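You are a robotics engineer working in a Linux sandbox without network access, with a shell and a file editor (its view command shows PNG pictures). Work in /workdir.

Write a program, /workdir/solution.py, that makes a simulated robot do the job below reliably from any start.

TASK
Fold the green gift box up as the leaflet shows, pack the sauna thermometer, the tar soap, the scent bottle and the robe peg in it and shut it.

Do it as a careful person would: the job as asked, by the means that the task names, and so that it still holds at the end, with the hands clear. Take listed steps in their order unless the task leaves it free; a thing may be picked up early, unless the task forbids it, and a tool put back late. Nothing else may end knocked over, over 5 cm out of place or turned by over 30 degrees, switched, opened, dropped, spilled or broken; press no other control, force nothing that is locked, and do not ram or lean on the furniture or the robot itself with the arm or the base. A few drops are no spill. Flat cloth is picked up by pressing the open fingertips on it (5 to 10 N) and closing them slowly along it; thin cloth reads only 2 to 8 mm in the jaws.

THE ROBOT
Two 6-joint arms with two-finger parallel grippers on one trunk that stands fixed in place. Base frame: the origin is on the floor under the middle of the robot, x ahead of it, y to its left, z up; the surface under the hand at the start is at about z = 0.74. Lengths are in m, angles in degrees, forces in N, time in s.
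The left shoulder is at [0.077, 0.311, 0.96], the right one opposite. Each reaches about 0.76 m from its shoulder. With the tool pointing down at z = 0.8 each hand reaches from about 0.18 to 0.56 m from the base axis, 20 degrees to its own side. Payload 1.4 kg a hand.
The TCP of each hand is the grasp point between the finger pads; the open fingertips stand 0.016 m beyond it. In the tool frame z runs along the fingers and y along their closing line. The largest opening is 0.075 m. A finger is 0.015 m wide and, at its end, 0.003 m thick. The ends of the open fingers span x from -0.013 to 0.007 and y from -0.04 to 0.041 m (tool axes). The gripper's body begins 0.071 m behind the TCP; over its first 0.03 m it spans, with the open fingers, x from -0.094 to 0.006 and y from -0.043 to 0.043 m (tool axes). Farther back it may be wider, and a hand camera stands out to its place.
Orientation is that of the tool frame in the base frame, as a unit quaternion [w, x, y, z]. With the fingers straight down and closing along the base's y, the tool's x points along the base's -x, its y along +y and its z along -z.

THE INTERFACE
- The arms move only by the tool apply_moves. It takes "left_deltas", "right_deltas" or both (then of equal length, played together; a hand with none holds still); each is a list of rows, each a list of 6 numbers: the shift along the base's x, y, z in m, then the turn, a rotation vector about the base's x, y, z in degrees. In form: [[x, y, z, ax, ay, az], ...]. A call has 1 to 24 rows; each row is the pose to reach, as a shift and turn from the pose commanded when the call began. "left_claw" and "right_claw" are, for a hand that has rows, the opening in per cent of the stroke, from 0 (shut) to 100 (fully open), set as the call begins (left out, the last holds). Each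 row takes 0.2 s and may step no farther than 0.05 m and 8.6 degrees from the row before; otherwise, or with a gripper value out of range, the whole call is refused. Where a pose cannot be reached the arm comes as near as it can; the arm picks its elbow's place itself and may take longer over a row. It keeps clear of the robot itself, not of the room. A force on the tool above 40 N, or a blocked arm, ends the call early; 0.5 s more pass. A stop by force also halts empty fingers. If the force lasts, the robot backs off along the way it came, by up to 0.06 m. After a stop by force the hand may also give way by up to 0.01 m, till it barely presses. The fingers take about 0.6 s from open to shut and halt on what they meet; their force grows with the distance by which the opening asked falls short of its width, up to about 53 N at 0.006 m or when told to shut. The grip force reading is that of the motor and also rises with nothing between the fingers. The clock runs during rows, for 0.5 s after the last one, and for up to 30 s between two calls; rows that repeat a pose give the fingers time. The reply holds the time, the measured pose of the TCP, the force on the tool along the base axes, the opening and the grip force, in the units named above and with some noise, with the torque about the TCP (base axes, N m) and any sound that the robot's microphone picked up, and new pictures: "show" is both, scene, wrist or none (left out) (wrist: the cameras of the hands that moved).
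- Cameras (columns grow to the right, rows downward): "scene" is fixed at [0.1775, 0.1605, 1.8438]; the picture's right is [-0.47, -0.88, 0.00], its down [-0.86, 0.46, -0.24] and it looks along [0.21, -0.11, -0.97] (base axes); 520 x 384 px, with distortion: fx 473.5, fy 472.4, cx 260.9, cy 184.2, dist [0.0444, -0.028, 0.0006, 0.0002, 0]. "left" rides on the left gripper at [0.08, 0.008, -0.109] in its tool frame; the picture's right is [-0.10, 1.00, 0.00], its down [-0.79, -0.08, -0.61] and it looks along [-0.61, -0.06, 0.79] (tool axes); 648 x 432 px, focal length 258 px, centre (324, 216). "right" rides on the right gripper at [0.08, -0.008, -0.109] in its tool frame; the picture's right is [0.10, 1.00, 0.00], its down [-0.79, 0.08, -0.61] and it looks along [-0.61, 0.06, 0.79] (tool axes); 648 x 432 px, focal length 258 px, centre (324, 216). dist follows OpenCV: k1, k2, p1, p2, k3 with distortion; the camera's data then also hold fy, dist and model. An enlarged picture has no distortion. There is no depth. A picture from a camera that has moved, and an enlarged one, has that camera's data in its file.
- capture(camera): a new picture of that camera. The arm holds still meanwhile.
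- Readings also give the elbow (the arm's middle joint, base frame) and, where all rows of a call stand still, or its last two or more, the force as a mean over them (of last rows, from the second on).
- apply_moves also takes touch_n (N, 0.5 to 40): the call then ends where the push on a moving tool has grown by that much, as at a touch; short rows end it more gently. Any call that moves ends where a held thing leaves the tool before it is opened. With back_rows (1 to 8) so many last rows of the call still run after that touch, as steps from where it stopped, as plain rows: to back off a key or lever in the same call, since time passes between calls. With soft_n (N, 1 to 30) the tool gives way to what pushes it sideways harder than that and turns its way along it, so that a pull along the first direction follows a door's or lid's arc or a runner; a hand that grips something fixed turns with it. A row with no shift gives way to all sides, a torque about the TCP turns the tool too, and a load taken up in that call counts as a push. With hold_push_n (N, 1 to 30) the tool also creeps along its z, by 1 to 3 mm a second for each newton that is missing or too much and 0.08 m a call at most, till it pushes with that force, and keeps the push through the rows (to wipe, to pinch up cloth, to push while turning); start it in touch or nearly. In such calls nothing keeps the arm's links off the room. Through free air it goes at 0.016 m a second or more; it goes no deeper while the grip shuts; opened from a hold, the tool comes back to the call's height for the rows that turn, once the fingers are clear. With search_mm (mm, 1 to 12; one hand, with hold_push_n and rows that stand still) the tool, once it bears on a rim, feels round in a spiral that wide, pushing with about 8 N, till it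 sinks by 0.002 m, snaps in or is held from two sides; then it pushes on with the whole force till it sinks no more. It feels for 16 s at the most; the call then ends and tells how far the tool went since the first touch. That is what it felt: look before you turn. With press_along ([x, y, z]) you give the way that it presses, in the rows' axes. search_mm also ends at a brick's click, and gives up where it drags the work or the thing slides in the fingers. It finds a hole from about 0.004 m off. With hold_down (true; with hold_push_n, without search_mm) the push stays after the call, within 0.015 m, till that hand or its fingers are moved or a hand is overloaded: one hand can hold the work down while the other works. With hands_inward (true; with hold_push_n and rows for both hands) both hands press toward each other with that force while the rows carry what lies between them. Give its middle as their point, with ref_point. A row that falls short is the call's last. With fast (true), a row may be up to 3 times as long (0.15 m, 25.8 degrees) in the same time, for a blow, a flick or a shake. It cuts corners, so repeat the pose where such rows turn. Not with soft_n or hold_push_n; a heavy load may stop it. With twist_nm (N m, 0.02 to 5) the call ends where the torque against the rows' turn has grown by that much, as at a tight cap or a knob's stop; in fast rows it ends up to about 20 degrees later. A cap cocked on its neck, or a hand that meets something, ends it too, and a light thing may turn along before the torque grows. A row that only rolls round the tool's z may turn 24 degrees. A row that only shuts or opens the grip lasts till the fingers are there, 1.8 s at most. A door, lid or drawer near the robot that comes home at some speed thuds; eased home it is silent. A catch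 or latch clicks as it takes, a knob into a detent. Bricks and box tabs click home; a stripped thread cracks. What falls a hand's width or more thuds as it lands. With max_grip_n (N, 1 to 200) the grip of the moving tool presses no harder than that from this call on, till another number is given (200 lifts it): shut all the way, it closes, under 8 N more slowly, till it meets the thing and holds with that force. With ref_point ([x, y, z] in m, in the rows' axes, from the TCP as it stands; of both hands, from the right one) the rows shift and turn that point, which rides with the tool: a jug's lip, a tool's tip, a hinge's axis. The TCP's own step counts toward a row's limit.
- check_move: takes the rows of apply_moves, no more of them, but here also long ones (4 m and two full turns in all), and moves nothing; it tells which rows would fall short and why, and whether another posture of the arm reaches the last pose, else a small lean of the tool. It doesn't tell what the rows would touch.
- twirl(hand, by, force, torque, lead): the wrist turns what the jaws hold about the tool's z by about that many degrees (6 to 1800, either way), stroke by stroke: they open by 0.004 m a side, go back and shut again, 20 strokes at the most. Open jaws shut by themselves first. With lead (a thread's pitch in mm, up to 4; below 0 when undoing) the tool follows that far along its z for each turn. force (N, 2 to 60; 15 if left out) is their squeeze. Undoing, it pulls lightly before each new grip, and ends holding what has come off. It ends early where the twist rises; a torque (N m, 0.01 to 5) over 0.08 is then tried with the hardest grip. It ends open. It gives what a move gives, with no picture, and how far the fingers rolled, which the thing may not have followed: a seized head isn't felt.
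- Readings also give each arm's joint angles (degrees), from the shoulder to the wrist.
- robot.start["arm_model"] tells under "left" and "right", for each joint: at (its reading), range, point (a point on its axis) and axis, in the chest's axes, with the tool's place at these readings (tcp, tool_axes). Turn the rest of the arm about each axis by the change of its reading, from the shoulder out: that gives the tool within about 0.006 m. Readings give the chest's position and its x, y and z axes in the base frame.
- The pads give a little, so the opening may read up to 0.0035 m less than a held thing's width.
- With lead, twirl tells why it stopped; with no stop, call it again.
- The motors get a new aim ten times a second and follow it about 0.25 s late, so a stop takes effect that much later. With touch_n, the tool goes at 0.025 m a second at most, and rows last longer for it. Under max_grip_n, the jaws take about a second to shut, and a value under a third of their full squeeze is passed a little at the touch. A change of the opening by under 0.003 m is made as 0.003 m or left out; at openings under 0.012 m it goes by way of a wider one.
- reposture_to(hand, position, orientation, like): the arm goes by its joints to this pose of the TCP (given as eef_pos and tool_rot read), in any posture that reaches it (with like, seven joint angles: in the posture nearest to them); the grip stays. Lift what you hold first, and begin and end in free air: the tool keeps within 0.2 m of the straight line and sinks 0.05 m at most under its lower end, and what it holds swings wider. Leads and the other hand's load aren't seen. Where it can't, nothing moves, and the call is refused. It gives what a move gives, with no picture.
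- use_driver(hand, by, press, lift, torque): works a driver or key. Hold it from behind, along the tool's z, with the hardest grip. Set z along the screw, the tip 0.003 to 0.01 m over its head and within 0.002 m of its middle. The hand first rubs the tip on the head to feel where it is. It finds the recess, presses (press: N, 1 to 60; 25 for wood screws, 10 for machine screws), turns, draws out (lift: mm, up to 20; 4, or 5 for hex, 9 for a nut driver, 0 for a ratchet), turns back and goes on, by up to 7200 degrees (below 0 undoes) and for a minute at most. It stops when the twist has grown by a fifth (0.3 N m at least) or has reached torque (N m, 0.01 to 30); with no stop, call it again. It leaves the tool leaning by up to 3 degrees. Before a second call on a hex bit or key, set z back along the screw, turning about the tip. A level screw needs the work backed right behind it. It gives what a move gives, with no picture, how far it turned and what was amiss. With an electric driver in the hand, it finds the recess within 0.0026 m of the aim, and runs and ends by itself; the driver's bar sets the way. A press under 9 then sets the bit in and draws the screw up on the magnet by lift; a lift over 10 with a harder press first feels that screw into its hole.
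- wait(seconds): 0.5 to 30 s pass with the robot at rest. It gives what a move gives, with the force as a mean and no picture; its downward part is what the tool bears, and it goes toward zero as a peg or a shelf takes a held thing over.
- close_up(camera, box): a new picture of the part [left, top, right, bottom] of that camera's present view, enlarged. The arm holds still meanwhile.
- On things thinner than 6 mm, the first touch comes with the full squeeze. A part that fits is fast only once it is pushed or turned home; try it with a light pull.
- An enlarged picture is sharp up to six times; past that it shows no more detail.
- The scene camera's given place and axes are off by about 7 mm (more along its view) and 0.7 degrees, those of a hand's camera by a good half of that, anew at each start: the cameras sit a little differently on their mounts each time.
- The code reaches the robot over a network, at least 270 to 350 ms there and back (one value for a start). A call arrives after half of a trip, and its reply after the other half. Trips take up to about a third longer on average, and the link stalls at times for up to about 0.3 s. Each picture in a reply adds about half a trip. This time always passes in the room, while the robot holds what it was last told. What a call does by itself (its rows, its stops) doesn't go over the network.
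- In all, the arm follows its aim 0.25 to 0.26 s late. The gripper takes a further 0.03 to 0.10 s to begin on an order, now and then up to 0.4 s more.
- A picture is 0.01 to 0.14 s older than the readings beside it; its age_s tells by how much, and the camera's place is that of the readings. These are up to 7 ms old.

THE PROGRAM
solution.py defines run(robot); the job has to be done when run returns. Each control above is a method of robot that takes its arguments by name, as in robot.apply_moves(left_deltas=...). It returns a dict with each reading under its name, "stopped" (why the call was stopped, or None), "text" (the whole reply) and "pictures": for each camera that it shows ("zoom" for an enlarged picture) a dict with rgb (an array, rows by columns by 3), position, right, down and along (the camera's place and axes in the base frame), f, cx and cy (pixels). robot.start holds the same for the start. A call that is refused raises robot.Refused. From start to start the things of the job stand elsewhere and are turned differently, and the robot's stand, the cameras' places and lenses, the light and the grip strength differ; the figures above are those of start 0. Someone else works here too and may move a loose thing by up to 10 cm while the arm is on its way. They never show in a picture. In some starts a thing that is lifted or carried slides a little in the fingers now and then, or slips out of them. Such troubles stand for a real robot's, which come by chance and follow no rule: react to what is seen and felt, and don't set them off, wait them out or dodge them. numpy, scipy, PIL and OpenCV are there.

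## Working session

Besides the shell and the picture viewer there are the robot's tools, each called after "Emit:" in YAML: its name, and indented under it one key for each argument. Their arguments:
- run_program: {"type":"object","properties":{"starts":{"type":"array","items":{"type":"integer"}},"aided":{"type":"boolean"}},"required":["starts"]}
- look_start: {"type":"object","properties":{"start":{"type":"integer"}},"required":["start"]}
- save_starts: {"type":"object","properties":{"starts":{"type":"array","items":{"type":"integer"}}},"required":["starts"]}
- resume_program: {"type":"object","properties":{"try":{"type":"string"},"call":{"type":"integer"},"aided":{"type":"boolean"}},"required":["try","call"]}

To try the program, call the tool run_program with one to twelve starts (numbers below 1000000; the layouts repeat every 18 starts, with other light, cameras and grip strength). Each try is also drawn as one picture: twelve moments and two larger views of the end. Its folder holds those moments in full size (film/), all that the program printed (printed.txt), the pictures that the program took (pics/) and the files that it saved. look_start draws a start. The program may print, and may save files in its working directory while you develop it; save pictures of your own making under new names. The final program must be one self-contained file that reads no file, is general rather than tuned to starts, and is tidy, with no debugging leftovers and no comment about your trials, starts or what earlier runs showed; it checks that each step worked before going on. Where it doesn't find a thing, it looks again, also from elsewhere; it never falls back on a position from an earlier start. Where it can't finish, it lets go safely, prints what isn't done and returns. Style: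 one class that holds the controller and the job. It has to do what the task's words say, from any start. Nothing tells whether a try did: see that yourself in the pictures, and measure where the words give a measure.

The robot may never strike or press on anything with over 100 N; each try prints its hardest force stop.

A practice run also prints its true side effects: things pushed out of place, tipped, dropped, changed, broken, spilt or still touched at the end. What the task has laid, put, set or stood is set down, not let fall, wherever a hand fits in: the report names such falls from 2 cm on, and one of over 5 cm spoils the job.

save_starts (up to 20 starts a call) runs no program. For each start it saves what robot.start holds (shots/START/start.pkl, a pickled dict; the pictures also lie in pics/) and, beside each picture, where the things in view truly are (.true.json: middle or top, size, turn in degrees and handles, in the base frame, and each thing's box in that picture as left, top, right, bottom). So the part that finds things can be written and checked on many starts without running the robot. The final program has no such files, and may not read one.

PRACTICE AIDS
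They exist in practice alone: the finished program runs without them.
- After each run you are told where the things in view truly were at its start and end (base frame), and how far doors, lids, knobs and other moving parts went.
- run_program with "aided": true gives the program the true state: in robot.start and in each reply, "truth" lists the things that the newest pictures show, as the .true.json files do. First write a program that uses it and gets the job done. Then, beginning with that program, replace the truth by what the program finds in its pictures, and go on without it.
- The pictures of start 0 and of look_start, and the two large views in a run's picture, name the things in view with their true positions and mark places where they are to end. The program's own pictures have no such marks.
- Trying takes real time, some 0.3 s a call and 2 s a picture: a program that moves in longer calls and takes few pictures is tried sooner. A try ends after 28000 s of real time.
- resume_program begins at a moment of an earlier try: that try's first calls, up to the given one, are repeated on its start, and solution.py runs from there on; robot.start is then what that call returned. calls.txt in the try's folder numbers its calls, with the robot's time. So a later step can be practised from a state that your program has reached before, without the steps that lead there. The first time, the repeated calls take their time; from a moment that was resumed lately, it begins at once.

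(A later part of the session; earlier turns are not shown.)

Emit:
resume_program:
  try: "061_start0"
  call: 185
  aided: true

```text
start 0: the program crashed; ended at 535 s after 45 calls; force stops 1, the hardest at 40 N; side effects: wj box lid is still touched; wj box left dust is still touched; picture: runs/065_start0/film.png
truly, at the start (base frame, m): green gift box middle [0.347, 0.009, 0.741], turned -166.0 degrees; sauna thermometer middle [0.52, 0.206, 0.752], turned 115.0 degrees; green gift box inside top [0.348, 0.008, 0.743], turned -166.0 degrees; tar soap middle [0.466, 0.365, 0.752], turned -55.0 degrees; scent bottle middle [0.255, -0.38, 0.752], turned -120.0 degrees; robe peg middle [0.385, -0.379, 0.755], turned 104.0 degrees; green gift box lid middle [0.396, -0.191, 0.741], turned to 0.0 degrees (shut 90.0, open 0.0); green gift box right lid wing middle [0.285, -0.222, 0.741], turned to 0.0 degrees (shut 90.0, open 0.0); green gift box back wall middle [0.372, -0.094, 0.741], turned to -0.0 degrees (shut 90.0, open 0.0); green gift box right back ear middle [0.25, -0.123, 0.741], turned to 0.0 degrees (shut 90.0, open 0.0); green gift box lid flap middle [0.419, -0.284, 0.741], turned to 0.0 degrees (shut 90.0, open 0.0); green gift box left lid wing middle [0.509, -0.167, 0.741], turned to 0.0 degrees (shut 90.0, open 0.0); green gift box left back ear middle [0.494, -0.063, 0.741], turned to 0.0 degrees (shut 90.0, open 0.0); green gift box right side middle [0.225, -0.021, 0.741], turned to 0.0 degrees (shut 90.0, open 0.0); green gift box left side middle [0.469, 0.039, 0.741], turned to 0.0 degrees (shut 90.0, open 0.0); green gift box front wall middle [0.322, 0.112, 0.741], turned to -0.0 degrees (shut 90.0, open 0.0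)
truly, at the end (base frame, m): green gift box middle [0.382, 0.222, 0.742], turned 179.0 degrees; sauna thermometer middle [0.529, 0.211, 0.752], turned 118.0 degrees; green gift box inside top [0.382, 0.22, 0.743], turned 179.0 degrees; tar soap middle [0.466, 0.365, 0.752], turned -55.0 degrees; scent bottle middle [0.255, -0.38, 0.752], turned -120.0 degrees; robe peg middle [0.385, -0.379, 0.755], turned 104.0 degrees; green gift box lid middle [0.38, 0.015, 0.741], turned to 0.1 degrees (shut 90.0, open 0.0); green gift box left lid wing middle [0.47, 0.011, 0.758], turned to 112.8 degrees (shut 90.0, open 0.0); green gift box lid flap middle [0.379, -0.081, 0.741], turned to 0.3 degrees (shut 90.0, open 0.0); green gift box right lid wing middle [0.265, 0.014, 0.742], turned to -0.0 degrees (shut 90.0, open 0.0); green gift box back wall middle [0.381, 0.116, 0.742], turned to -0.1 degrees (shut 90.0, open 0.0); green gift box right back ear middle [0.308, 0.146, 0.765], turned to 93.0 degrees (shut 90.0, open 0.0); green gift box left back ear middle [0.455, 0.143, 0.765], turned to 90.4 degrees (shut 90.0, open 0.0); green gift box right side middle [0.281, 0.223, 0.766], turned to 91.5 degrees (shut 90.0, open 0.0); green gift box left side middle [0.483, 0.221, 0.766], turned to 91.5 degrees (shut 90.0, open 0.0); green gift box inner wall middle [0.383, 0.296, 0.766], turned to 90.5 degrees (shut 90.0, open 0.0)
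truly, parts that move: green gift box lid turns from 90 (shut) to 0 (open) degrees: 0 at the start, -0.2 to 0.1 on the way, 0.1 at the end; green gift box right lid wing turns from 90 (shut) to 0 (open) degrees: 0 at the start, 0 to 0.4 on the way, -0 at the end; green gift box back wall turns from 90 (shut) to 0 (open) degrees: -0 at the start, -0.7 to 0.1 on the way, -0.1 at the end; green gift box right back ear turns from 90 (shut) to 0 (open) degrees: 0 at the start, 0 to 93 on the way, 93 at the end; green gift box lid flap turns from 90 (shut) to 0 (open) degrees: 0 at the start, 0 to 0.3 on the way, 0.3 at the end; green gift box left lid wing turns from 90 (shut) to 0 (open) degrees: 0 at the start, 0 to 172 on the way, 112.8 at the end; green gift box left back ear turns from 90 (shut) to 0 (open) degrees: 0 at the start, 0 to 90.5 on the way, 90.4 at the end; green gift box right side turns from 90 (shut) to 0 (open) degrees: 0 at the start, 0 to 91.5 on the way, 91.5 at the end
shift err [-1. -2.  0.] 0.009
box [0.35, 0.199, 0.742] -180.0 tilt 0 front=89 top=90 inner=90 sideR=92 sideL=92 fearR=90 fearL=90 bearR=93 bearL=90
grip     th   0.5 w 58.1 g 12 in -19.0,2.6 out 39.1,-0.3 t 2.9 F 2,22 M 0.33 box 2
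roll     th  11.0 w 42.5 g 0 in -13.7,4.3 out 24.4,23.2 t -26.4 F 0,15 M 0.19 box 2
open     th  11.0 w 74.5 g 0 in -18.5,71.4 out 55.7,77.7 t -4.8 F -3,-2 M -0.03 box 2
tip 40,3.5 e 0,1 th 12 F [8. 1.] box [0. 0.] gap 52
tip 38,11.8 e 2,0 th 25 F [ 7. -0.] box [0. 0.] gap 51
tip 12,34.4 e 5,2 th 74 F [ 9. -0.] box [0. 0.] gap 36
tip -6,35.6 e 7,5 th 102 F [9. 2.] box [0. 0.] gap 39
tip -29,8.6 e -0,-2 th 172 F [2. 6.] box [0. 0.] gap 15
tip 19,81.3 e -1,-1 th 101 F [-3. -1.] box [0. 0.] gap 74
MARK farwing 210 box [0.352, 0.199, 0.742] -180.0 tilt 0 front=89 top=90 inner=90 sideR=92 sideL=92 fearR=90 fearL=90 bearR=93 bearL=90 wingL=101
shift err [-3.  0. -2.] 0.009
box [0.38, 0.222, 0.741] 180.0 tilt 0 front=89 top=89 inner=90 sideR=92 sideL=92 fearR=90 fearL=90 bearR=93 bearL=90 wingL=101
   TEXT ['stopped in row 2 (right hand): the force on the tool passed its limit at 40 N (the readings are from after the stop); the commanded pose is now the measured one']
   STOPPED stopped in row 2 (right hand): the force on the tool passed its limit at 40 N (the readings are from after the stop); the commanded pose is now the measured one
grip     th   0.2 w 62.8 g 0 in -16.4,4.9 out 46.3,2.4 t 2.2 F -1,1 M 0.02 box 0
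roll     th   0.3 w 64.4 g 0 in -14.4,3.7 out 42.3,34.2 t -28.3 F 3,21 M 0.59 box 0
open     th   0.4 w 74.9 g 0 in -16.2,65.8 out 58.4,72.6 t -5.2 F -3,-2 M 0.00 box 0
tip 41,2.6 e 1,1 th 0 F [9. 3.] box [0. 0.] gap 58
   TEXT ['left hand out of reach, approached as far as the arm can: row 3 (row 3: the arm would meet the other arm; short by 0.004 m and 1.0 degrees)']
out of reach
```

```bash
cd /workdir; ls; ls dev runs | head -120; cat solution.py
```

```text
dev
pics
runs
shots
solution.py
start0
tools
view
dev:
__pycache__
boxmodel.py
cal1.py
cal2.py
cal3.py
cal4.py
cal_0.pkl
coll.npy
core.py
ctl.py
dry.py
ex.py
fitcoll.py
fold1.py
plat.pkl
search.py
shape.py
tips.py
x1.py
x_cal.py

runs:
002_start0
003_start0
004_start0
005_start0
006_start0
007_start0
008_start0
009_start0
010_start0
011_start0
012_start0
013_start0
014_start0
015_start0
016_start0
017_start0
018_start0
019_start0
020_start0
021_start0
022_start0
023_start0
024_start0
025_start0
026_start0
027_start0
028_start0
029_start0
030_start0
031_start0
032_start0
033_start0
034_start0
035_start0
036_start0
037_start0
038_start0
039_start0
040_start0
041_start0
042_start0
043_start0
044_start0
045_start0
046_start0
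047_start0
048_start0
049_start0
050_start0
051_start0
052_start0
053_start0
054_start0
055_start0
056_start0
057_start0
058_start0
059_start0
060_start0
061_start0
062_start0
063_start0
064_start0
065_start0
import sys; sys.path.insert(0,'/workdir/dev')
from ex import *
def run(robot):
    C=begin(robot,'061_start0/front'); L,R=C.L,C.R
    shift(C,L,'front',0,1,.345,.2,180)
    nip2(C,L,'wingL',.2,1,lean=-8)
    Th=btool(C,[19,258,3],-62,27,80); hold(C,R,Th,n=20,claw=0)
    S=Sweep(C,L,R,'wingL',.198,1,-17,Th,20,8); S.come(); S.rise(); over2(S)
    unhold(C,R); park(C,L,R); look(C); mark(C,'farwing')
    shift(C,L,'front',0,1,.38,.22,180); park(C,L)
    nip2(C,R,'wingR',.2,1,lean=6); park(C,R)
    Th=btool(C,[-45,238,3],45,29,122); hold(C,R,Th,n=20,claw=0)
    S=Sweep(C,L,R,'wingR',.2,-1,10,Th,20,8); S.come(); S.rise(); over2(S)
    unhold(C,R); park(C,L,R); look(C); mark(C,'nearwing')
```

```bash
cd /workdir; cat dev/core.py dev/boxmodel.py dev/ctl.py
```

```text
import numpy as np, cv2
from scipy.spatial.transform import Rotation as Rot

def rot(axis, deg):
    axis=np.asarray(axis,float)
    return Rot.from_rotvec(axis/np.linalg.norm(axis)*np.radians(deg)).as_matrix()
def pose(R=np.eye(3), p=(0,0,0)):
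    T=np.eye(4); T[:3,:3]=R; T[:3,3]=p; return T
def about(point, axis, deg):
    R=rot(axis,deg); point=np.asarray(point,float); return pose(R, point-R@point)
def inv(T):
    return pose(T[:3,:3].T, -T[:3,:3].T@T[:3,3])
def apply(T,P):
    return np.asarray(P,float)@T[:3,:3].T+T[:3,3]
def rotvec(R): return Rot.from_matrix(R).as_rotvec()
def expm(w): return Rot.from_rotvec(w).as_matrix()
def quat(q): return Rot.from_quat([q[1],q[2],q[3],q[0]]).as_matrix()
def unit(v):
    v=np.asarray(v,float); return v/np.linalg.norm(v)
X,Y,Z=np.eye(3)
DOWN=np.diag([-1.,1,-1])

class Kin:
    def __init__(s, model, chest):
        idx=[0,1,3,4,5,6]
        s.at=np.array(model['at'])[idx]; s.rng=np.array(model['range'])[idx]
        s.pt=apply(chest,np.array(model['point'])[idx]); s.ax=np.array(model['axis'])[idx]@chest[:3,:3].T
        s.ax/=np.linalg.norm(s.ax,axis=1)[:,None]
        U,_,V=np.linalg.svd(np.array(model['tool_axes']).T)
        s.T0=chest@pose(U@V,model['tcp'])
    def fk(s,q,full=False):
        M=np.eye(4); pts=[];axs=[]
        Rs=Rot.from_rotvec(s.ax*np.radians(q-s.at)[:,None]).as_matrix()
        for i in range(6):
            pts.append(M[:3,:3]@s.pt[i]+M[:3,3]); axs.append(M[:3,:3]@s.ax[i])
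            M=M@pose(Rs[i],s.pt[i]-Rs[i]@s.pt[i])
        T=M@s.T0
        return (T,np.array(pts),np.array(axs)) if full else T
    def jac(s,q):
        T,p,a=s.fk(q,True)
        return T,np.vstack([np.cross(a,T[:3,3]-p).T,a.T])
    def ik(s,G,q=None,n=60):
        q=(s.at if q is None else q).copy()
        W=np.array([1,1,1,.2,.2,.2])
        for _ in range(n):
            T,J=s.jac(q)
            e=np.r_[G[:3,3]-T[:3,3],rotvec(G[:3,:3]@T[:3,:3].T)]
            if np.abs(e*W).max()<2e-5: break
            Jw=J*W[:,None]
            d=np.degrees(np.linalg.solve(Jw.T@Jw+1e-4*np.eye(6),Jw.T@(e*W)))
            d*=min(1,20/np.abs(d).max())
            q=np.clip(q+d,s.rng[:,0],s.rng[:,1])
        return q,np.linalg.norm(e[:3]),np.degrees(np.linalg.norm(e[3:]))

def cam_pose(p):
    R=np.stack([p['right'],p['down'],p['along']],1); U,_,V=np.linalg.svd(R)
    return pose(U@V,p['position'])
def pixels(p,Pc):
    z=np.maximum(Pc[...,2],1e-3); x=Pc[...,0]/z; y=Pc[...,1]/z
    if 'dist' in p:
        k1,k2,p1,p2,k3=p['dist'];r=np.minimum(x*x+y*y,1.5);g=1+k1*r+k2*r*r+k3*r**3
        x,y=x*g+2*p1*x*y+p2*(r+2*x*x),y*g+p1*(r+2*y*y)+2*p2*x*y
    return np.stack([p['cx']+p['f']*x,p['cy']+p.get('fy',p['f'])*y],-1)

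class Arms:
    """Absolute-pose front end."""
    def __init__(s, robot):
        s.robot=robot; st=robot.start; s.r=dict(st)
        chest=pose(np.array(st['chest axes']).T,st['chest position'])
        s.kin={h:Kin(st['arm_model'][h],chest) for h in ('left','right')} if 'arm_model' in st else None
        s.cmd={h:s.read(h) for h in ('left','right')}
        s.truth={}; s.note(st); s.log=[]
    def note(s,r):
        for t in r.get('truth',[]) or []:
            s.truth[t['name'].replace('green gift box ','')]=t
    def read(s,h): return pose(quat(s.r[h+'_tool_rot']),s.r[h+'_eef_pos'])
    def q(s,h): return np.array(s.r[h+'_joint angles'])[[0,1,3,4,5,6]]
    def force(s,h): return np.array(s.r[h+'_contact_force'])
    def split(s,A,B,step,turn):
        w=rotvec(B[:3,:3]@A[:3,:3].T); d=B[:3,3]-A[:3,3]
        return max(1,int(np.ceil(max(np.linalg.norm(d)/step,np.degrees(np.linalg.norm(w))/turn)-1e-6)))
    def go(s,left=None,right=None,step=0.03,turn=7,hold=0,**kw):
        ways={h:(w if isinstance(w,list) else [w]) for h,w in (('left',left),('right',right)) if w is not None}
        n=max(len(w) for w in ways.values())
        rows={h:[] for h in ways}; cur={h:s.cmd[h] for h in ways}
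        for i in range(n):
            nxt={h:w[min(i,len(w)-1)] for h,w in ways.items()}
            m=max(s.split(cur[h],nxt[h],step,turn) for h in ways)
            for h in ways:
                A,B=cur[h],nxt[h]; w=rotvec(B[:3,:3]@A[:3,:3].T)
                rows[h]+=[pose(expm(w*k/m)@A[:3,:3],A[:3,3]+(B[:3,3]-A[:3,3])*k/m) for k in range(1,m+1)]
            cur=nxt
        for h in ways: rows[h]+=[rows[h][-1]]*hold
        N=len(rows[h])
        for i in range(0,N,24):
            a=dict(kw)
            if i+24<N: a.pop('show',None)
            for h in ways:
                A=s.cmd[h]
                a[h+'_deltas']=[np.r_[T[:3,3]-A[:3,3],np.degrees(rotvec(T[:3,:3]@A[:3,:3].T))].tolist() for T in rows[h][i:i+24]]
            r=s.robot.apply_moves(**a); s.r.update(r); s.note(r)
            for h in ways: s.cmd[h]=rows[h][min(i+24,N)-1]
            if r['stopped']:
                print('STOPPED',r['stopped'])
                for h in ways: s.cmd[h]=s.read(h)
                break
        return r
    def snap(s,cam):
        r=s.robot.capture(camera=cam); s.note(r); return r['pictures'][cam]
    def box(s):
        b=s.truth['green gift box']
        return pose(rot(Z,b['yaw']),[b['centre'][0],b['centre'][1],0.74])
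    def angles(s):
        return {k:t['now'] for k,t in s.truth.items() if 'now' in t}
def tool(p,yaw=0,tilt=0,toward=0):
    """fingers down, turned by yaw; then leaned by tilt so that they point toward the heading 'toward'."""
    d=rot(Z,toward)@X
    return pose(rot(np.cross(d,Z),tilt)@rot(Z,yaw)@DOWN,p)
np.set_printoptions(precision=4,suppress=True,linewidth=200)
from core import *
from scipy import ndimage
TH=0.003
def mirror(P): return [(-x,y) for x,y in P][::-1]
def sym(P): return P+mirror(P)
def _panels():
    # name: parent, pivot (x, y), axis, outline in mm in the flat blank (counter-clockwise)
    P={'base':(None,None,None,sym([(101.5,-81.5),(101.5,81.5)])),
       'front':('base',(0,-81.5),-X,sym([(103.6,-129.6),(103.6,-86),(101.5,-81.5)])),
       'top':('front',(0,-129.6),-X,sym([(99.3,-136.3),(99.7,-129.6)])),
       'inner':('top',(0,-136.3),-X,sym([(39,-183),(41,-186),(72,-186),(74,-183),(96.5,-183),(99.3,-136.3)])),
       'back':('base',(0,81.5),X,sym([(101.5,81.5),(101.5,129.7)])),
       'lid':('back',(0,129.7),X,sym([(97.7,129.7),(97.7,282.7)])),
       'flap':('lid',(0,282.7),X,sym([(92,282.7),(80.5,322.4)]))}
    for s,n in ((1,'R'),(-1,'L')):
        f=(lambda Q:Q) if s>0 else mirror
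        P['side'+n]=('base',(101.5*s,0),-Y*s,f([(101.5,-79),(150,-79),(150,79),(101.5,79)]))
        P['fear'+n]=('side'+n,(0,-78.2),-X,f([(105.2,-138.6),(138.4,-138.6),(148.2,-119.5),(148.2,-79),(105.2,-79)]))
        P['bear'+n]=('side'+n,(0,78.2),X,f([(105,79),(148.2,79),(148.2,114.5),(138,133.7),(105,133.7)]))
        P['wing'+n]=('lid',(97.2*s,0),-Y*s,f([(97.7,136.3),(105,137.5),(113,142.5),(121,151),(129,163.5),(137.2,179.5),(137.2,261),(97.7,276)]))
    return {k:(a,None if b is None else np.array([b[0],b[1],TH*500])/1000,c,np.array(d)/1000) for k,(a,b,c,d) in P.items()}
PANELS=_panels()
NAMES={'front wall':'front','wall top':'top','inner wall':'inner','back wall':'back','lid':'lid','lid flap':'flap','right side':'sideR','left side':'sideL','right front ear':'fearR','left front ear':'fearL','right back ear':'bearR','left back ear':'bearL','right lid wing':'wingR','left lid wing':'wingL'}
def frames(ang):
    F={}
    for k,(par,pv,ax,_) in PANELS.items():
        F[k]=np.eye(4) if par is None else F[par]@about(pv,ax,ang.get(k,0.))
    return F
def greenness(rgb):
    f=rgb.astype(np.float32)
    return (f[...,1]-f[...,0])/(f[...,1]+f[...,0]+12)
def flat_outline(gap=0.003):
    """points and outward normals on the blank's free edge"""
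    polys=[(p[3]*1000).astype(np.float32) for p in PANELS.values()]
    pts=[];nrm=[]
    for *_,O in PANELS.values():
        for a,b in zip(O,np.roll(O,-1,0)):
            L=np.linalg.norm(b-a); n=np.array([b[1]-a[1],a[0]-b[0]])/L; m=max(1,int(L/gap))
            for t in (np.arange(m)+.5)/m:
                p=a+(b-a)*t
                if all(cv2.pointPolygonTest(Q,tuple(map(float,(p+n*d)*1000)),False)<0 for Q in polys for d in (.001,.004,.007)):
                    pts.append(p);nrm.append(n)
    return np.array(pts),np.array(nrm)
OUT,OUTN=flat_outline()
def sample(img,uv):
    return ndimage.map_coordinates(img,[uv[...,1]-.5,uv[...,0]-.5],order=1,mode='nearest')
def balanced(pic):
    im=pic['rgb'].astype(np.float32)
    g=pic.get('white')
    if g is None: g=im[350:420,240:400].reshape(-1,3).mean(0)
    return im*(g[1]/g)
def fit_flat(pic,T,prior=(0.02,0.1),draw=None,th=TH):
    """T: box frame in the camera frame, refined."""
    rgb=balanced(pic); H,W=rgb.shape[:2]
    G=cv2.GaussianBlur(greenness(rgb),(0,0),.7); V=rgb.mean(2); D=cv2.GaussianBlur(rgb[...,0]-rgb[...,1],(0,0),.6)
    T0=T.copy()
    for reach in (30,20,12,8,5,4,3,3):
        P=np.c_[OUT,np.full(len(OUT),th)]; N=np.c_[OUTN,np.zeros(len(OUT))]
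        eye=inv(T)[:3,3]
        P[((eye-P)*N).sum(1)>0,2]=0
        Pc=apply(T,P); uv=pixels(pic,Pc)
        t=pixels(pic,apply(T,P+np.cross(Z,N)*.001))-uv; n=np.c_[t[:,1],-t[:,0]]/np.linalg.norm(t,axis=1)[:,None]
        n*=np.sign(((pixels(pic,apply(T,P+N*.001))-uv)*n).sum(1))[:,None]
        ok=(Pc[:,2]>.03)&(uv>3).all(1)&(uv<[W-3,H-3]).all(1)
        s=np.arange(-reach-3,reach+3.01,.5)
        L=uv[:,None]+n[:,None]*s[None,:,None]
        g=sample(G,L); d=sample(D,L)
        score=(d[:,8:-4]-d[:,4:-8])*((g[:,:-12]>.06)&(g[:,12:]<-.02))
        score=score*((L[:,12:]>1).all(2)&(L[:,12:]<[W-1,H-1]).all(2))
        k=np.clip(score.argmax(1),1,score.shape[1]-2); i=np.arange(len(k))
        a,b,c=score[i,k-1],score[i,k],score[i,k+1]
        off=s[6:-6][k]+.25*np.clip((a-c)/np.minimum(a-2*b+c,-1e-6),-1,1)
        ok&=b>8
        if ok.sum()<20: return T,0,9,None
        P,n,tgt=P[ok],n[ok],(uv+n*off[:,None])[ok]
        for it in range(5):
            Pc=apply(T,P); uv=pixels(pic,Pc); r=((tgt-uv)*n).sum(1)
            J=np.stack([((pixels(pic,Pc+1e-5*e)-uv)*n).sum(1)/1e-5 for e in np.eye(3)],1)
            J=np.c_[J,np.cross(Pc,J)]
            w=1/(1+(r/max(.6,reach/5))**2)
            E=T@inv(T0); e0=np.r_[E[:3,3],rotvec(E[:3,:3])]
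            Lp=np.diag([1/prior[0]**2]*3+[1/prior[1]**2]*3)
            Hs=J.T@(J*w[:,None])+Lp
            dx=np.linalg.solve(Hs,J.T@(w*r)-Lp@e0)
            T=pose(expm(dx[3:]),dx[:3])@T
    if draw is not None:
        for u in pixels(pic,apply(T,np.c_[OUT,np.full(len(OUT),th)])): 
            if 0<u[0]<W and 0<u[1]<H: draw[int(u[1]),int(u[0])]=(255,255,0)
        for u in tgt: 
            if 0<u[0]<W and 0<u[1]<H: draw[int(u[1]),int(u[0])]=(255,0,0)
    return T,(np.abs(r)<1).sum(),np.sqrt((w*r*r).sum()/w.sum()),np.linalg.inv(Hs)
def finger_tips(pic,white,guess):
    """apex pixel of each finger near the guessed pixels"""
    im=pic['rgb'].astype(np.float32)*(white[1]/white); k=pic['f']/257.6
    up=int(max(1,round(4/k)))
    im=cv2.resize(im,None,fx=up,fy=up,interpolation=cv2.INTER_CUBIC); k*=up
    im=cv2.GaussianBlur(im,(0,0),k*.25)
    g=im[...,1]; out=[]
    for u in guess*up:
        x0,y0=int(max(0,u[0]-24*k)),int(max(0,u[1]-24*k))
        w=im[y0:int(u[1]+34*k),x0:int(u[0]+24*k)]
        dark=(np.abs(greenness(w))<.09)&(w[...,1]<1.45*white[1]+12)
        dark=cv2.morphologyEx(dark.astype(np.uint8),cv2.MORPH_OPEN,np.ones((int(1.3*k),)*2,np.uint8))
        n,lab=cv2.connectedComponents(dark)
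        ids=np.bincount(lab[-1],minlength=n); ids[0]=0
        ys,xs=np.nonzero(lab==ids.argmax())
        top=ys<ys.min()+2.5*k
        out.append([(x0+xs[top].mean()+.5)/up,(y0+ys.min())/up])
    return np.array(out)
from boxmodel import *
from scipy.optimize import least_squares
import pickle, os
TIP=pose(p=[0,0,.016])
MOUNT={'left':pose(expm(np.radians([-28.4346,-31.37,91.7433])),[.08,.008,-.1092]),'right':pose(expm(np.radians([-30.5651,-27.7386,81.0926])),[.08,-.008,-.1092])}
BAND=np.array([.25,.85,.45,.42,.45,.42]); BIAS=np.array([0,.15,0,0,0,0])
KP=np.array([80,80,80,10,10,10.])
FLEX=np.array([.02,.02,.02,.7,.7,.7])
APEX=np.array([.0063,.0018,.0152]); PLAY=np.array([.15,.06,.04,.04,.07,.05])
class Hand:
    def __init__(s,name,model,chest):
        s.name=name; s.kin=Kin(model,chest); s.off=np.zeros(6); s.mount=MOUNT[name].copy(); s.lean=np.zeros(6)
        s.views=[]; s.tips=[]; s.shift=np.zeros(3); s.F=np.zeros(6)
    def update(s,r):
        n=s.name
        s.read=pose(quat(r[n+'_tool_rot']),r[n+'_eef_pos']); s.qr=np.array(r[n+'_joint angles'])[[0,1,3,4,5,6]]
        s.force=np.array(r[n+'_contact_force']); s.width=r[n+'_grip_width']
    def sag(s,q):
        T,p,a=s.kin.fk(q,True); d=np.zeros(6)
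        d[3]=.7*a[3]@np.cross(p[4]+apply(T,[-.044,0,-.1])-2*p[3],[0,0,-9.81*.7])
        return d
    def state(s):
        return s.qr+s.sag(s.qr)-PLAY*s.lean-FLEX*s.torque(s.qr,s.F), inv(s.kin.fk(s.qr))@s.read
    def true(s):
        q,D=s.state()
        return pose(p=s.shift)@s.kin.fk(q+s.off)@D
    @property
    def tip(s): return s.true()@TIP
    def resync(s):
        s.cmd=s.read.copy(); s.F=np.zeros(6); s.lean[:]=0; s.q=s.state()[0]+s.off
    def torque(s,q,F):
        T,p,a=s.kin.fk(q,True)
        return np.cross(a,(T@TIP)[:3,3]-p)@F[:3]+a@F[3:]
    def give(s,q,F): return s.torque(q,F)*(np.degrees(1/KP)+FLEX)
    def fk(s,q): return pose(p=s.shift)@s.kin.fk(q)@TIP
    @property
    def goal(s): return s.fk(s.q)
    def solve(s,T,q=None):
        q,e,er=s.kin.ik(pose(p=-s.shift)@T@inv(TIP),s.q if q is None else q)
        ok=e<.001 and er<.3 and ((q-s.off>s.kin.rng[:,0]+2)&(q-s.off<s.kin.rng[:,1]-2)).all()
        return q,ok
class Ctl:
    def __init__(s,robot,key=None):
        s.robot=robot; st=robot.start; s.truth={}; s.r=st
        if 'arm_model' not in st or key:
            st0=pickle.load(open(f'/workdir/shots/{key}/start.pkl','rb'))
        else: st0=st
        chest=pose(p=[0,0,.96])
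        s.hands={h:Hand(h,st0['arm_model'][h],chest) for h in ('left','right')}
        s.L,s.R=s.hands['left'],s.hands['right']
        for h in s.hands.values():
            h.update(st); h.white=st0['pictures'][h.name]['rgb'][350:420,240:400].reshape(-1,3).mean(0)
        s.B=None; s.boxprior=np.array([.2,.2,.2])
        if key is not None and os.path.exists(f'/workdir/dev/cal_{key}.pkl'):
            c=pickle.load(open(f'/workdir/dev/cal_{key}.pkl','rb')); s.B=c['B']
            for h in s.hands.values(): h.off,h.mount,h.shift=c[h.name]
        for h in s.hands.values(): h.resync()
        s.note(st)
    def note(s,r):
        for t in r.get('truth',[]) or []:
            s.truth[t['name'].replace('green gift box ','')]=t
    def box(s):
        b=s.truth['green gift box']
        return pose(rot(Z,b['yaw']),[b['centre'][0],b['centre'][1],0.74])
    def state(s):
        b=s.truth['green gift box']
        return f"box {b['centre']} {b['yaw']} tilt {b['tilt']} "+' '.join(f"{v}={s.truth[k]['now']:.0f}" for k,v in NAMES.items() if k in s.truth and abs(s.truth[k]['now'])>.5)
    def send(s,Q,ff=1,**kw):
        """Q: hand -> rows of true joint angles"""
        rows={h:[] for h in Q}; last={h:h.cmd for h in Q}
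        for items in zip(*Q.values()):
            nxt={}
            for h,(q,F) in zip(Q,items):
                h.lean=np.clip(h.lean+(q-h.q)/.25,-1,1); h.q=q; h.F=F
                nxt[h]=h.kin.fk(q-h.off-h.sag(q)+ff*(BAND+PLAY)*h.lean-BIAS+h.give(q,F))
            W={h:rotvec(nxt[h][:3,:3]@last[h][:3,:3].T) for h in Q}
            m=int(max(max(np.linalg.norm(nxt[h][:3,3]-last[h][:3,3])/.048,np.degrees(np.linalg.norm(W[h]))/8.3) for h in Q))+1
            for h in Q: rows[h]+=[pose(expm(W[h]*k/m)@last[h][:3,:3],last[h][:3,3]+(nxt[h][:3,3]-last[h][:3,3])*k/m) for k in range(1,m+1)]
            last=nxt
        N=len(rows[h]); m=int(np.ceil(N/np.ceil(N/24)))
        for i in range(0,N,m):
            a=dict(kw)
            if i+m<N: a.pop('show',None)
            for h in Q:
                a[h.name+'_deltas']=[np.r_[T[:3,3]-h.cmd[:3,3],np.degrees(rotvec(T[:3,:3]@h.cmd[:3,:3].T))].tolist() for T in rows[h][i:i+m]]
                h.cmd=rows[h][i:i+m][-1]
            r=s.robot.apply_moves(**a); s.r=r; s.note(r)
            for h in s.hands.values(): h.update(r)
            extra=[l for l in r['text'].split('\n') if not l.startswith(('t:','left_','right_','chest','left joints','right joints','stops so far'))]
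            if extra: print('   TEXT',extra)
            if r['stopped']:
                print('   STOPPED',r['stopped'])
                for h in Q: h.resync()
                break
            for h in Q:
                if h.name+' hand out of reach' in r['text']: h.resync(); raise SystemExit('out of reach')
        return r
    def go(s,left=None,right=None,step=0.03,turn=6,hold=0,joint=False,dF=3,**kw):
        ways={s.hands[h]:(w if isinstance(w,list) else [w]) for h,w in (('left',left),('right',right)) if w is not None}
        ways={h:[(x[0],np.r_[x[1],np.cross(x[2]-x[0][:3,3],x[1])+(x[3] if len(x)>3 else 0) if len(x)>2 else np.zeros(3)]) if isinstance(x,tuple) else (x,np.zeros(6)) for x in w] for h,w in ways.items()}
        Q={h:[] for h in ways}; q={h:h.q for h in ways}; F={h:h.F for h in ways}
        for i in range(max(len(w) for w in ways.values())):
            A={h:h.fk(q[h]) for h in ways}; B={h:w[min(i,len(w)-1)][0] for h,w in ways.items()}; G={h:w[min(i,len(w)-1)][1] for h,w in ways.items()}
            W={h:rotvec(B[h][:3,:3]@A[h][:3,:3].T) for h in ways}
            m=max(1,*[int(np.ceil(max(np.linalg.norm(B[h][:3,3]-A[h][:3,3])/step,np.degrees(np.linalg.norm(W[h]))/turn,np.linalg.norm(G[h]-F[h])/dF)-1e-2)) for h in ways])
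            if joint:
                q1={h:h.solve(B[h],h.kin.at if joint=='home' else q[h]) for h in ways}
                for h in ways:
                    if not q1[h][1]: raise RuntimeError(f'unreachable {h.name} {q1[h][0]}')
                while True:
                    P={h:[q[h]+(q1[h][0]-q[h])*k/m for k in range(m+1)] for h in ways}
                    Ts=[[h.kin.fk(x) for x in P[h]] for h in ways]
                    if all(np.linalg.norm(a[:3,3]-b[:3,3])<step*1.05 and np.degrees(np.linalg.norm(rotvec(a[:3,:3].T@b[:3,:3])))<turn*1.05 for T in Ts for a,b in zip(T,T[1:])): break
                    m+=1
                for h in ways: Q[h]+=[(P[h][k],F[h]+(G[h]-F[h])*k/m) for k in range(1,m+1)]; q[h]=P[h][-1]
            else:
              for h in ways:
                for k in range(1,m+1):
                    T=pose(expm(W[h]*k/m)@A[h][:3,:3],A[h][:3,3]+(B[h][:3,3]-A[h][:3,3])*k/m)
                    q[h],ok=h.solve(T,q[h])
                    if not ok: raise RuntimeError(f'unreachable {h.name} {q[h]} {T[:3,3]}')
                    Q[h].append((q[h],F[h]+(G[h]-F[h])*k/m))
            F=G
        for h in ways: Q[h]+=[Q[h][-1]]*hold
        return s.send(Q,**kw)
    def move(s,h,way,claw=None,**kw):
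        if claw is not None: kw[h.name+'_claw']=claw
        return s.go(**{h.name:way},**kw)
    def snap(s,cam):
        r=s.robot.capture(camera=cam); s.note(r); p=r['pictures'][cam]
        if cam in s.hands: p['white']=s.hands[cam].white
        return p
    def zoom(s,P,half=45,cam='scene'):
        p=s.robot.start['pictures']['scene'] if not hasattr(s,'scene') else s.scene
        u=pixels(p,apply(inv(cam_pose(p)),P))
        u=np.clip(u,[half,half*.74],[520-half,384-half*.74])
        r=s.robot.close_up(camera=cam,box=[float(u[0]-half),float(u[1]-half*.738),float(u[0]+half),float(u[1]+half*.738)]); s.note(r)
        return r['pictures']['zoom']
    def measure_tips(s,h):
        r=s.robot.close_up(camera=h.name,box=[216,130,432,274]); p=r['pictures']['zoom']
        E=inv(h.read)@cam_pose(p); sub=inv(MOUNT[h.name])@E; sub[:3,3]=0
        Rz=MOUNT[h.name][:3,:3].T@E[:3,:3]
        P=np.array([APEX*[1,-1,1]-[0,h.width/2,0],APEX+[0,h.width/2,0]])
        t=finger_tips(p,h.white,pixels(p,apply(inv(E),P)))
        d=np.c_[(t-[p['cx'],p['cy']])/p['f'],[1,1]]
        h.tips.append((h.width,d,Rz))
    def view(s,h):
        p=s.snap(h.name); C=h.true()@h.mount
        T,n,rms,cov=fit_flat(p,inv(C)@s.B)
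        if n>60: h.views.append((*h.state(),T,cov))
        return n,rms
    def calibrate(s):
        H=list(s.hands.values()); B0=s.B
        def res(x,raw=False):
            Bw=about(B0[:3,3],Z,x[30])@pose(p=[x[31]/1000,x[32]/1000,0])@B0; r=[]
            for i,h in enumerate(H):
                y=x[15*i:15*i+15]; M=MOUNT[h.name]@pose(expm(np.radians(y[9:12])),y[6:9]/1000); A=inv(Bw)@pose(p=y[12:]/1000)
                for q,D,T,cov in h.views:
                    E=T@A@h.kin.fk(q+y[:6])@D@M; e=np.r_[E[:3,3],rotvec(E[:3,:3])]
                    r.append(np.r_[(apply(E,[0,0,.15])-[0,0,.15])*1000,np.degrees(e[3:])] if raw else np.linalg.solve(np.linalg.cholesky(cov*.3+np.diag([.0005**2]*3+[.0015**2]*3)),e))
                if raw: continue
                for w,d,Rz in h.tips[:1]:
                    P=apply(inv(M),[APEX*[1,-1,1]-[0,w/2,0],APEX+[0,w/2,0]])
                    r.append((P[:,:2]/P[:,2:]-d[:,:2]).ravel()/.001)
                r+=[y[:6]/2.5,y[6:9]/4.5,y[9:12]/.45,y[12:]/5]
            return np.array(r) if raw else np.concatenate(r+[x[30:]/s.boxprior])
        o=least_squares(res,np.zeros(33),loss='soft_l1'); x=o.x
        for i,h in enumerate(H):
            y=x[15*i:15*i+15]; h.q=h.q+y[:6]-h.off; h.off=y[:6]; h.shift=y[12:]/1000; h.mount=MOUNT[h.name]@pose(expm(np.radians(y[9:12])),y[6:9]/1000)
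            print(h.name,y.round(2))
        s.B=about(B0[:3,3],Z,x[30])@pose(p=[x[31]/1000,x[32]/1000,0])@B0
        print('box shift',x[30:].round(2),'cost',round(o.cost,1),'mean res',np.abs(res(x,True)).mean(0).round(2))
    def tbox(s):
        """box pose from the truth: least squares over the pivots seen lately"""
        b=s.truth['green gift box']; B=s.box()
        T=s.r.get('truth') or []
        fresh={t['name'].replace('green gift box ',''):t for t in T}
        ang={v:s.truth[k]['now'] for k,v in NAMES.items() if k in s.truth}; F=frames(ang)
        P=[[0,0]];Q=[b['centre'][:2]]
        for k,v in NAMES.items():
            if k in fresh and v in ('front','back','sideL','sideR','lid','flap','top','inner'):
                P.append(apply(F[v],PANELS[v][1])[:2]); Q.append(fresh[k]['pivot'][:2])
        P=np.array(P);Q=np.array(Q)
        if len(P)<3: return B
        p=P-P.mean(0);q=Q-Q.mean(0); a=np.degrees(np.arctan2((p[:,0]*q[:,1]-p[:,1]*q[:,0]).sum(),(p*q).sum()))
        R=rot(Z,a); t=Q.mean(0)-R[:2,:2]@P.mean(0)
        return pose(R,[t[0],t[1],.74])
```

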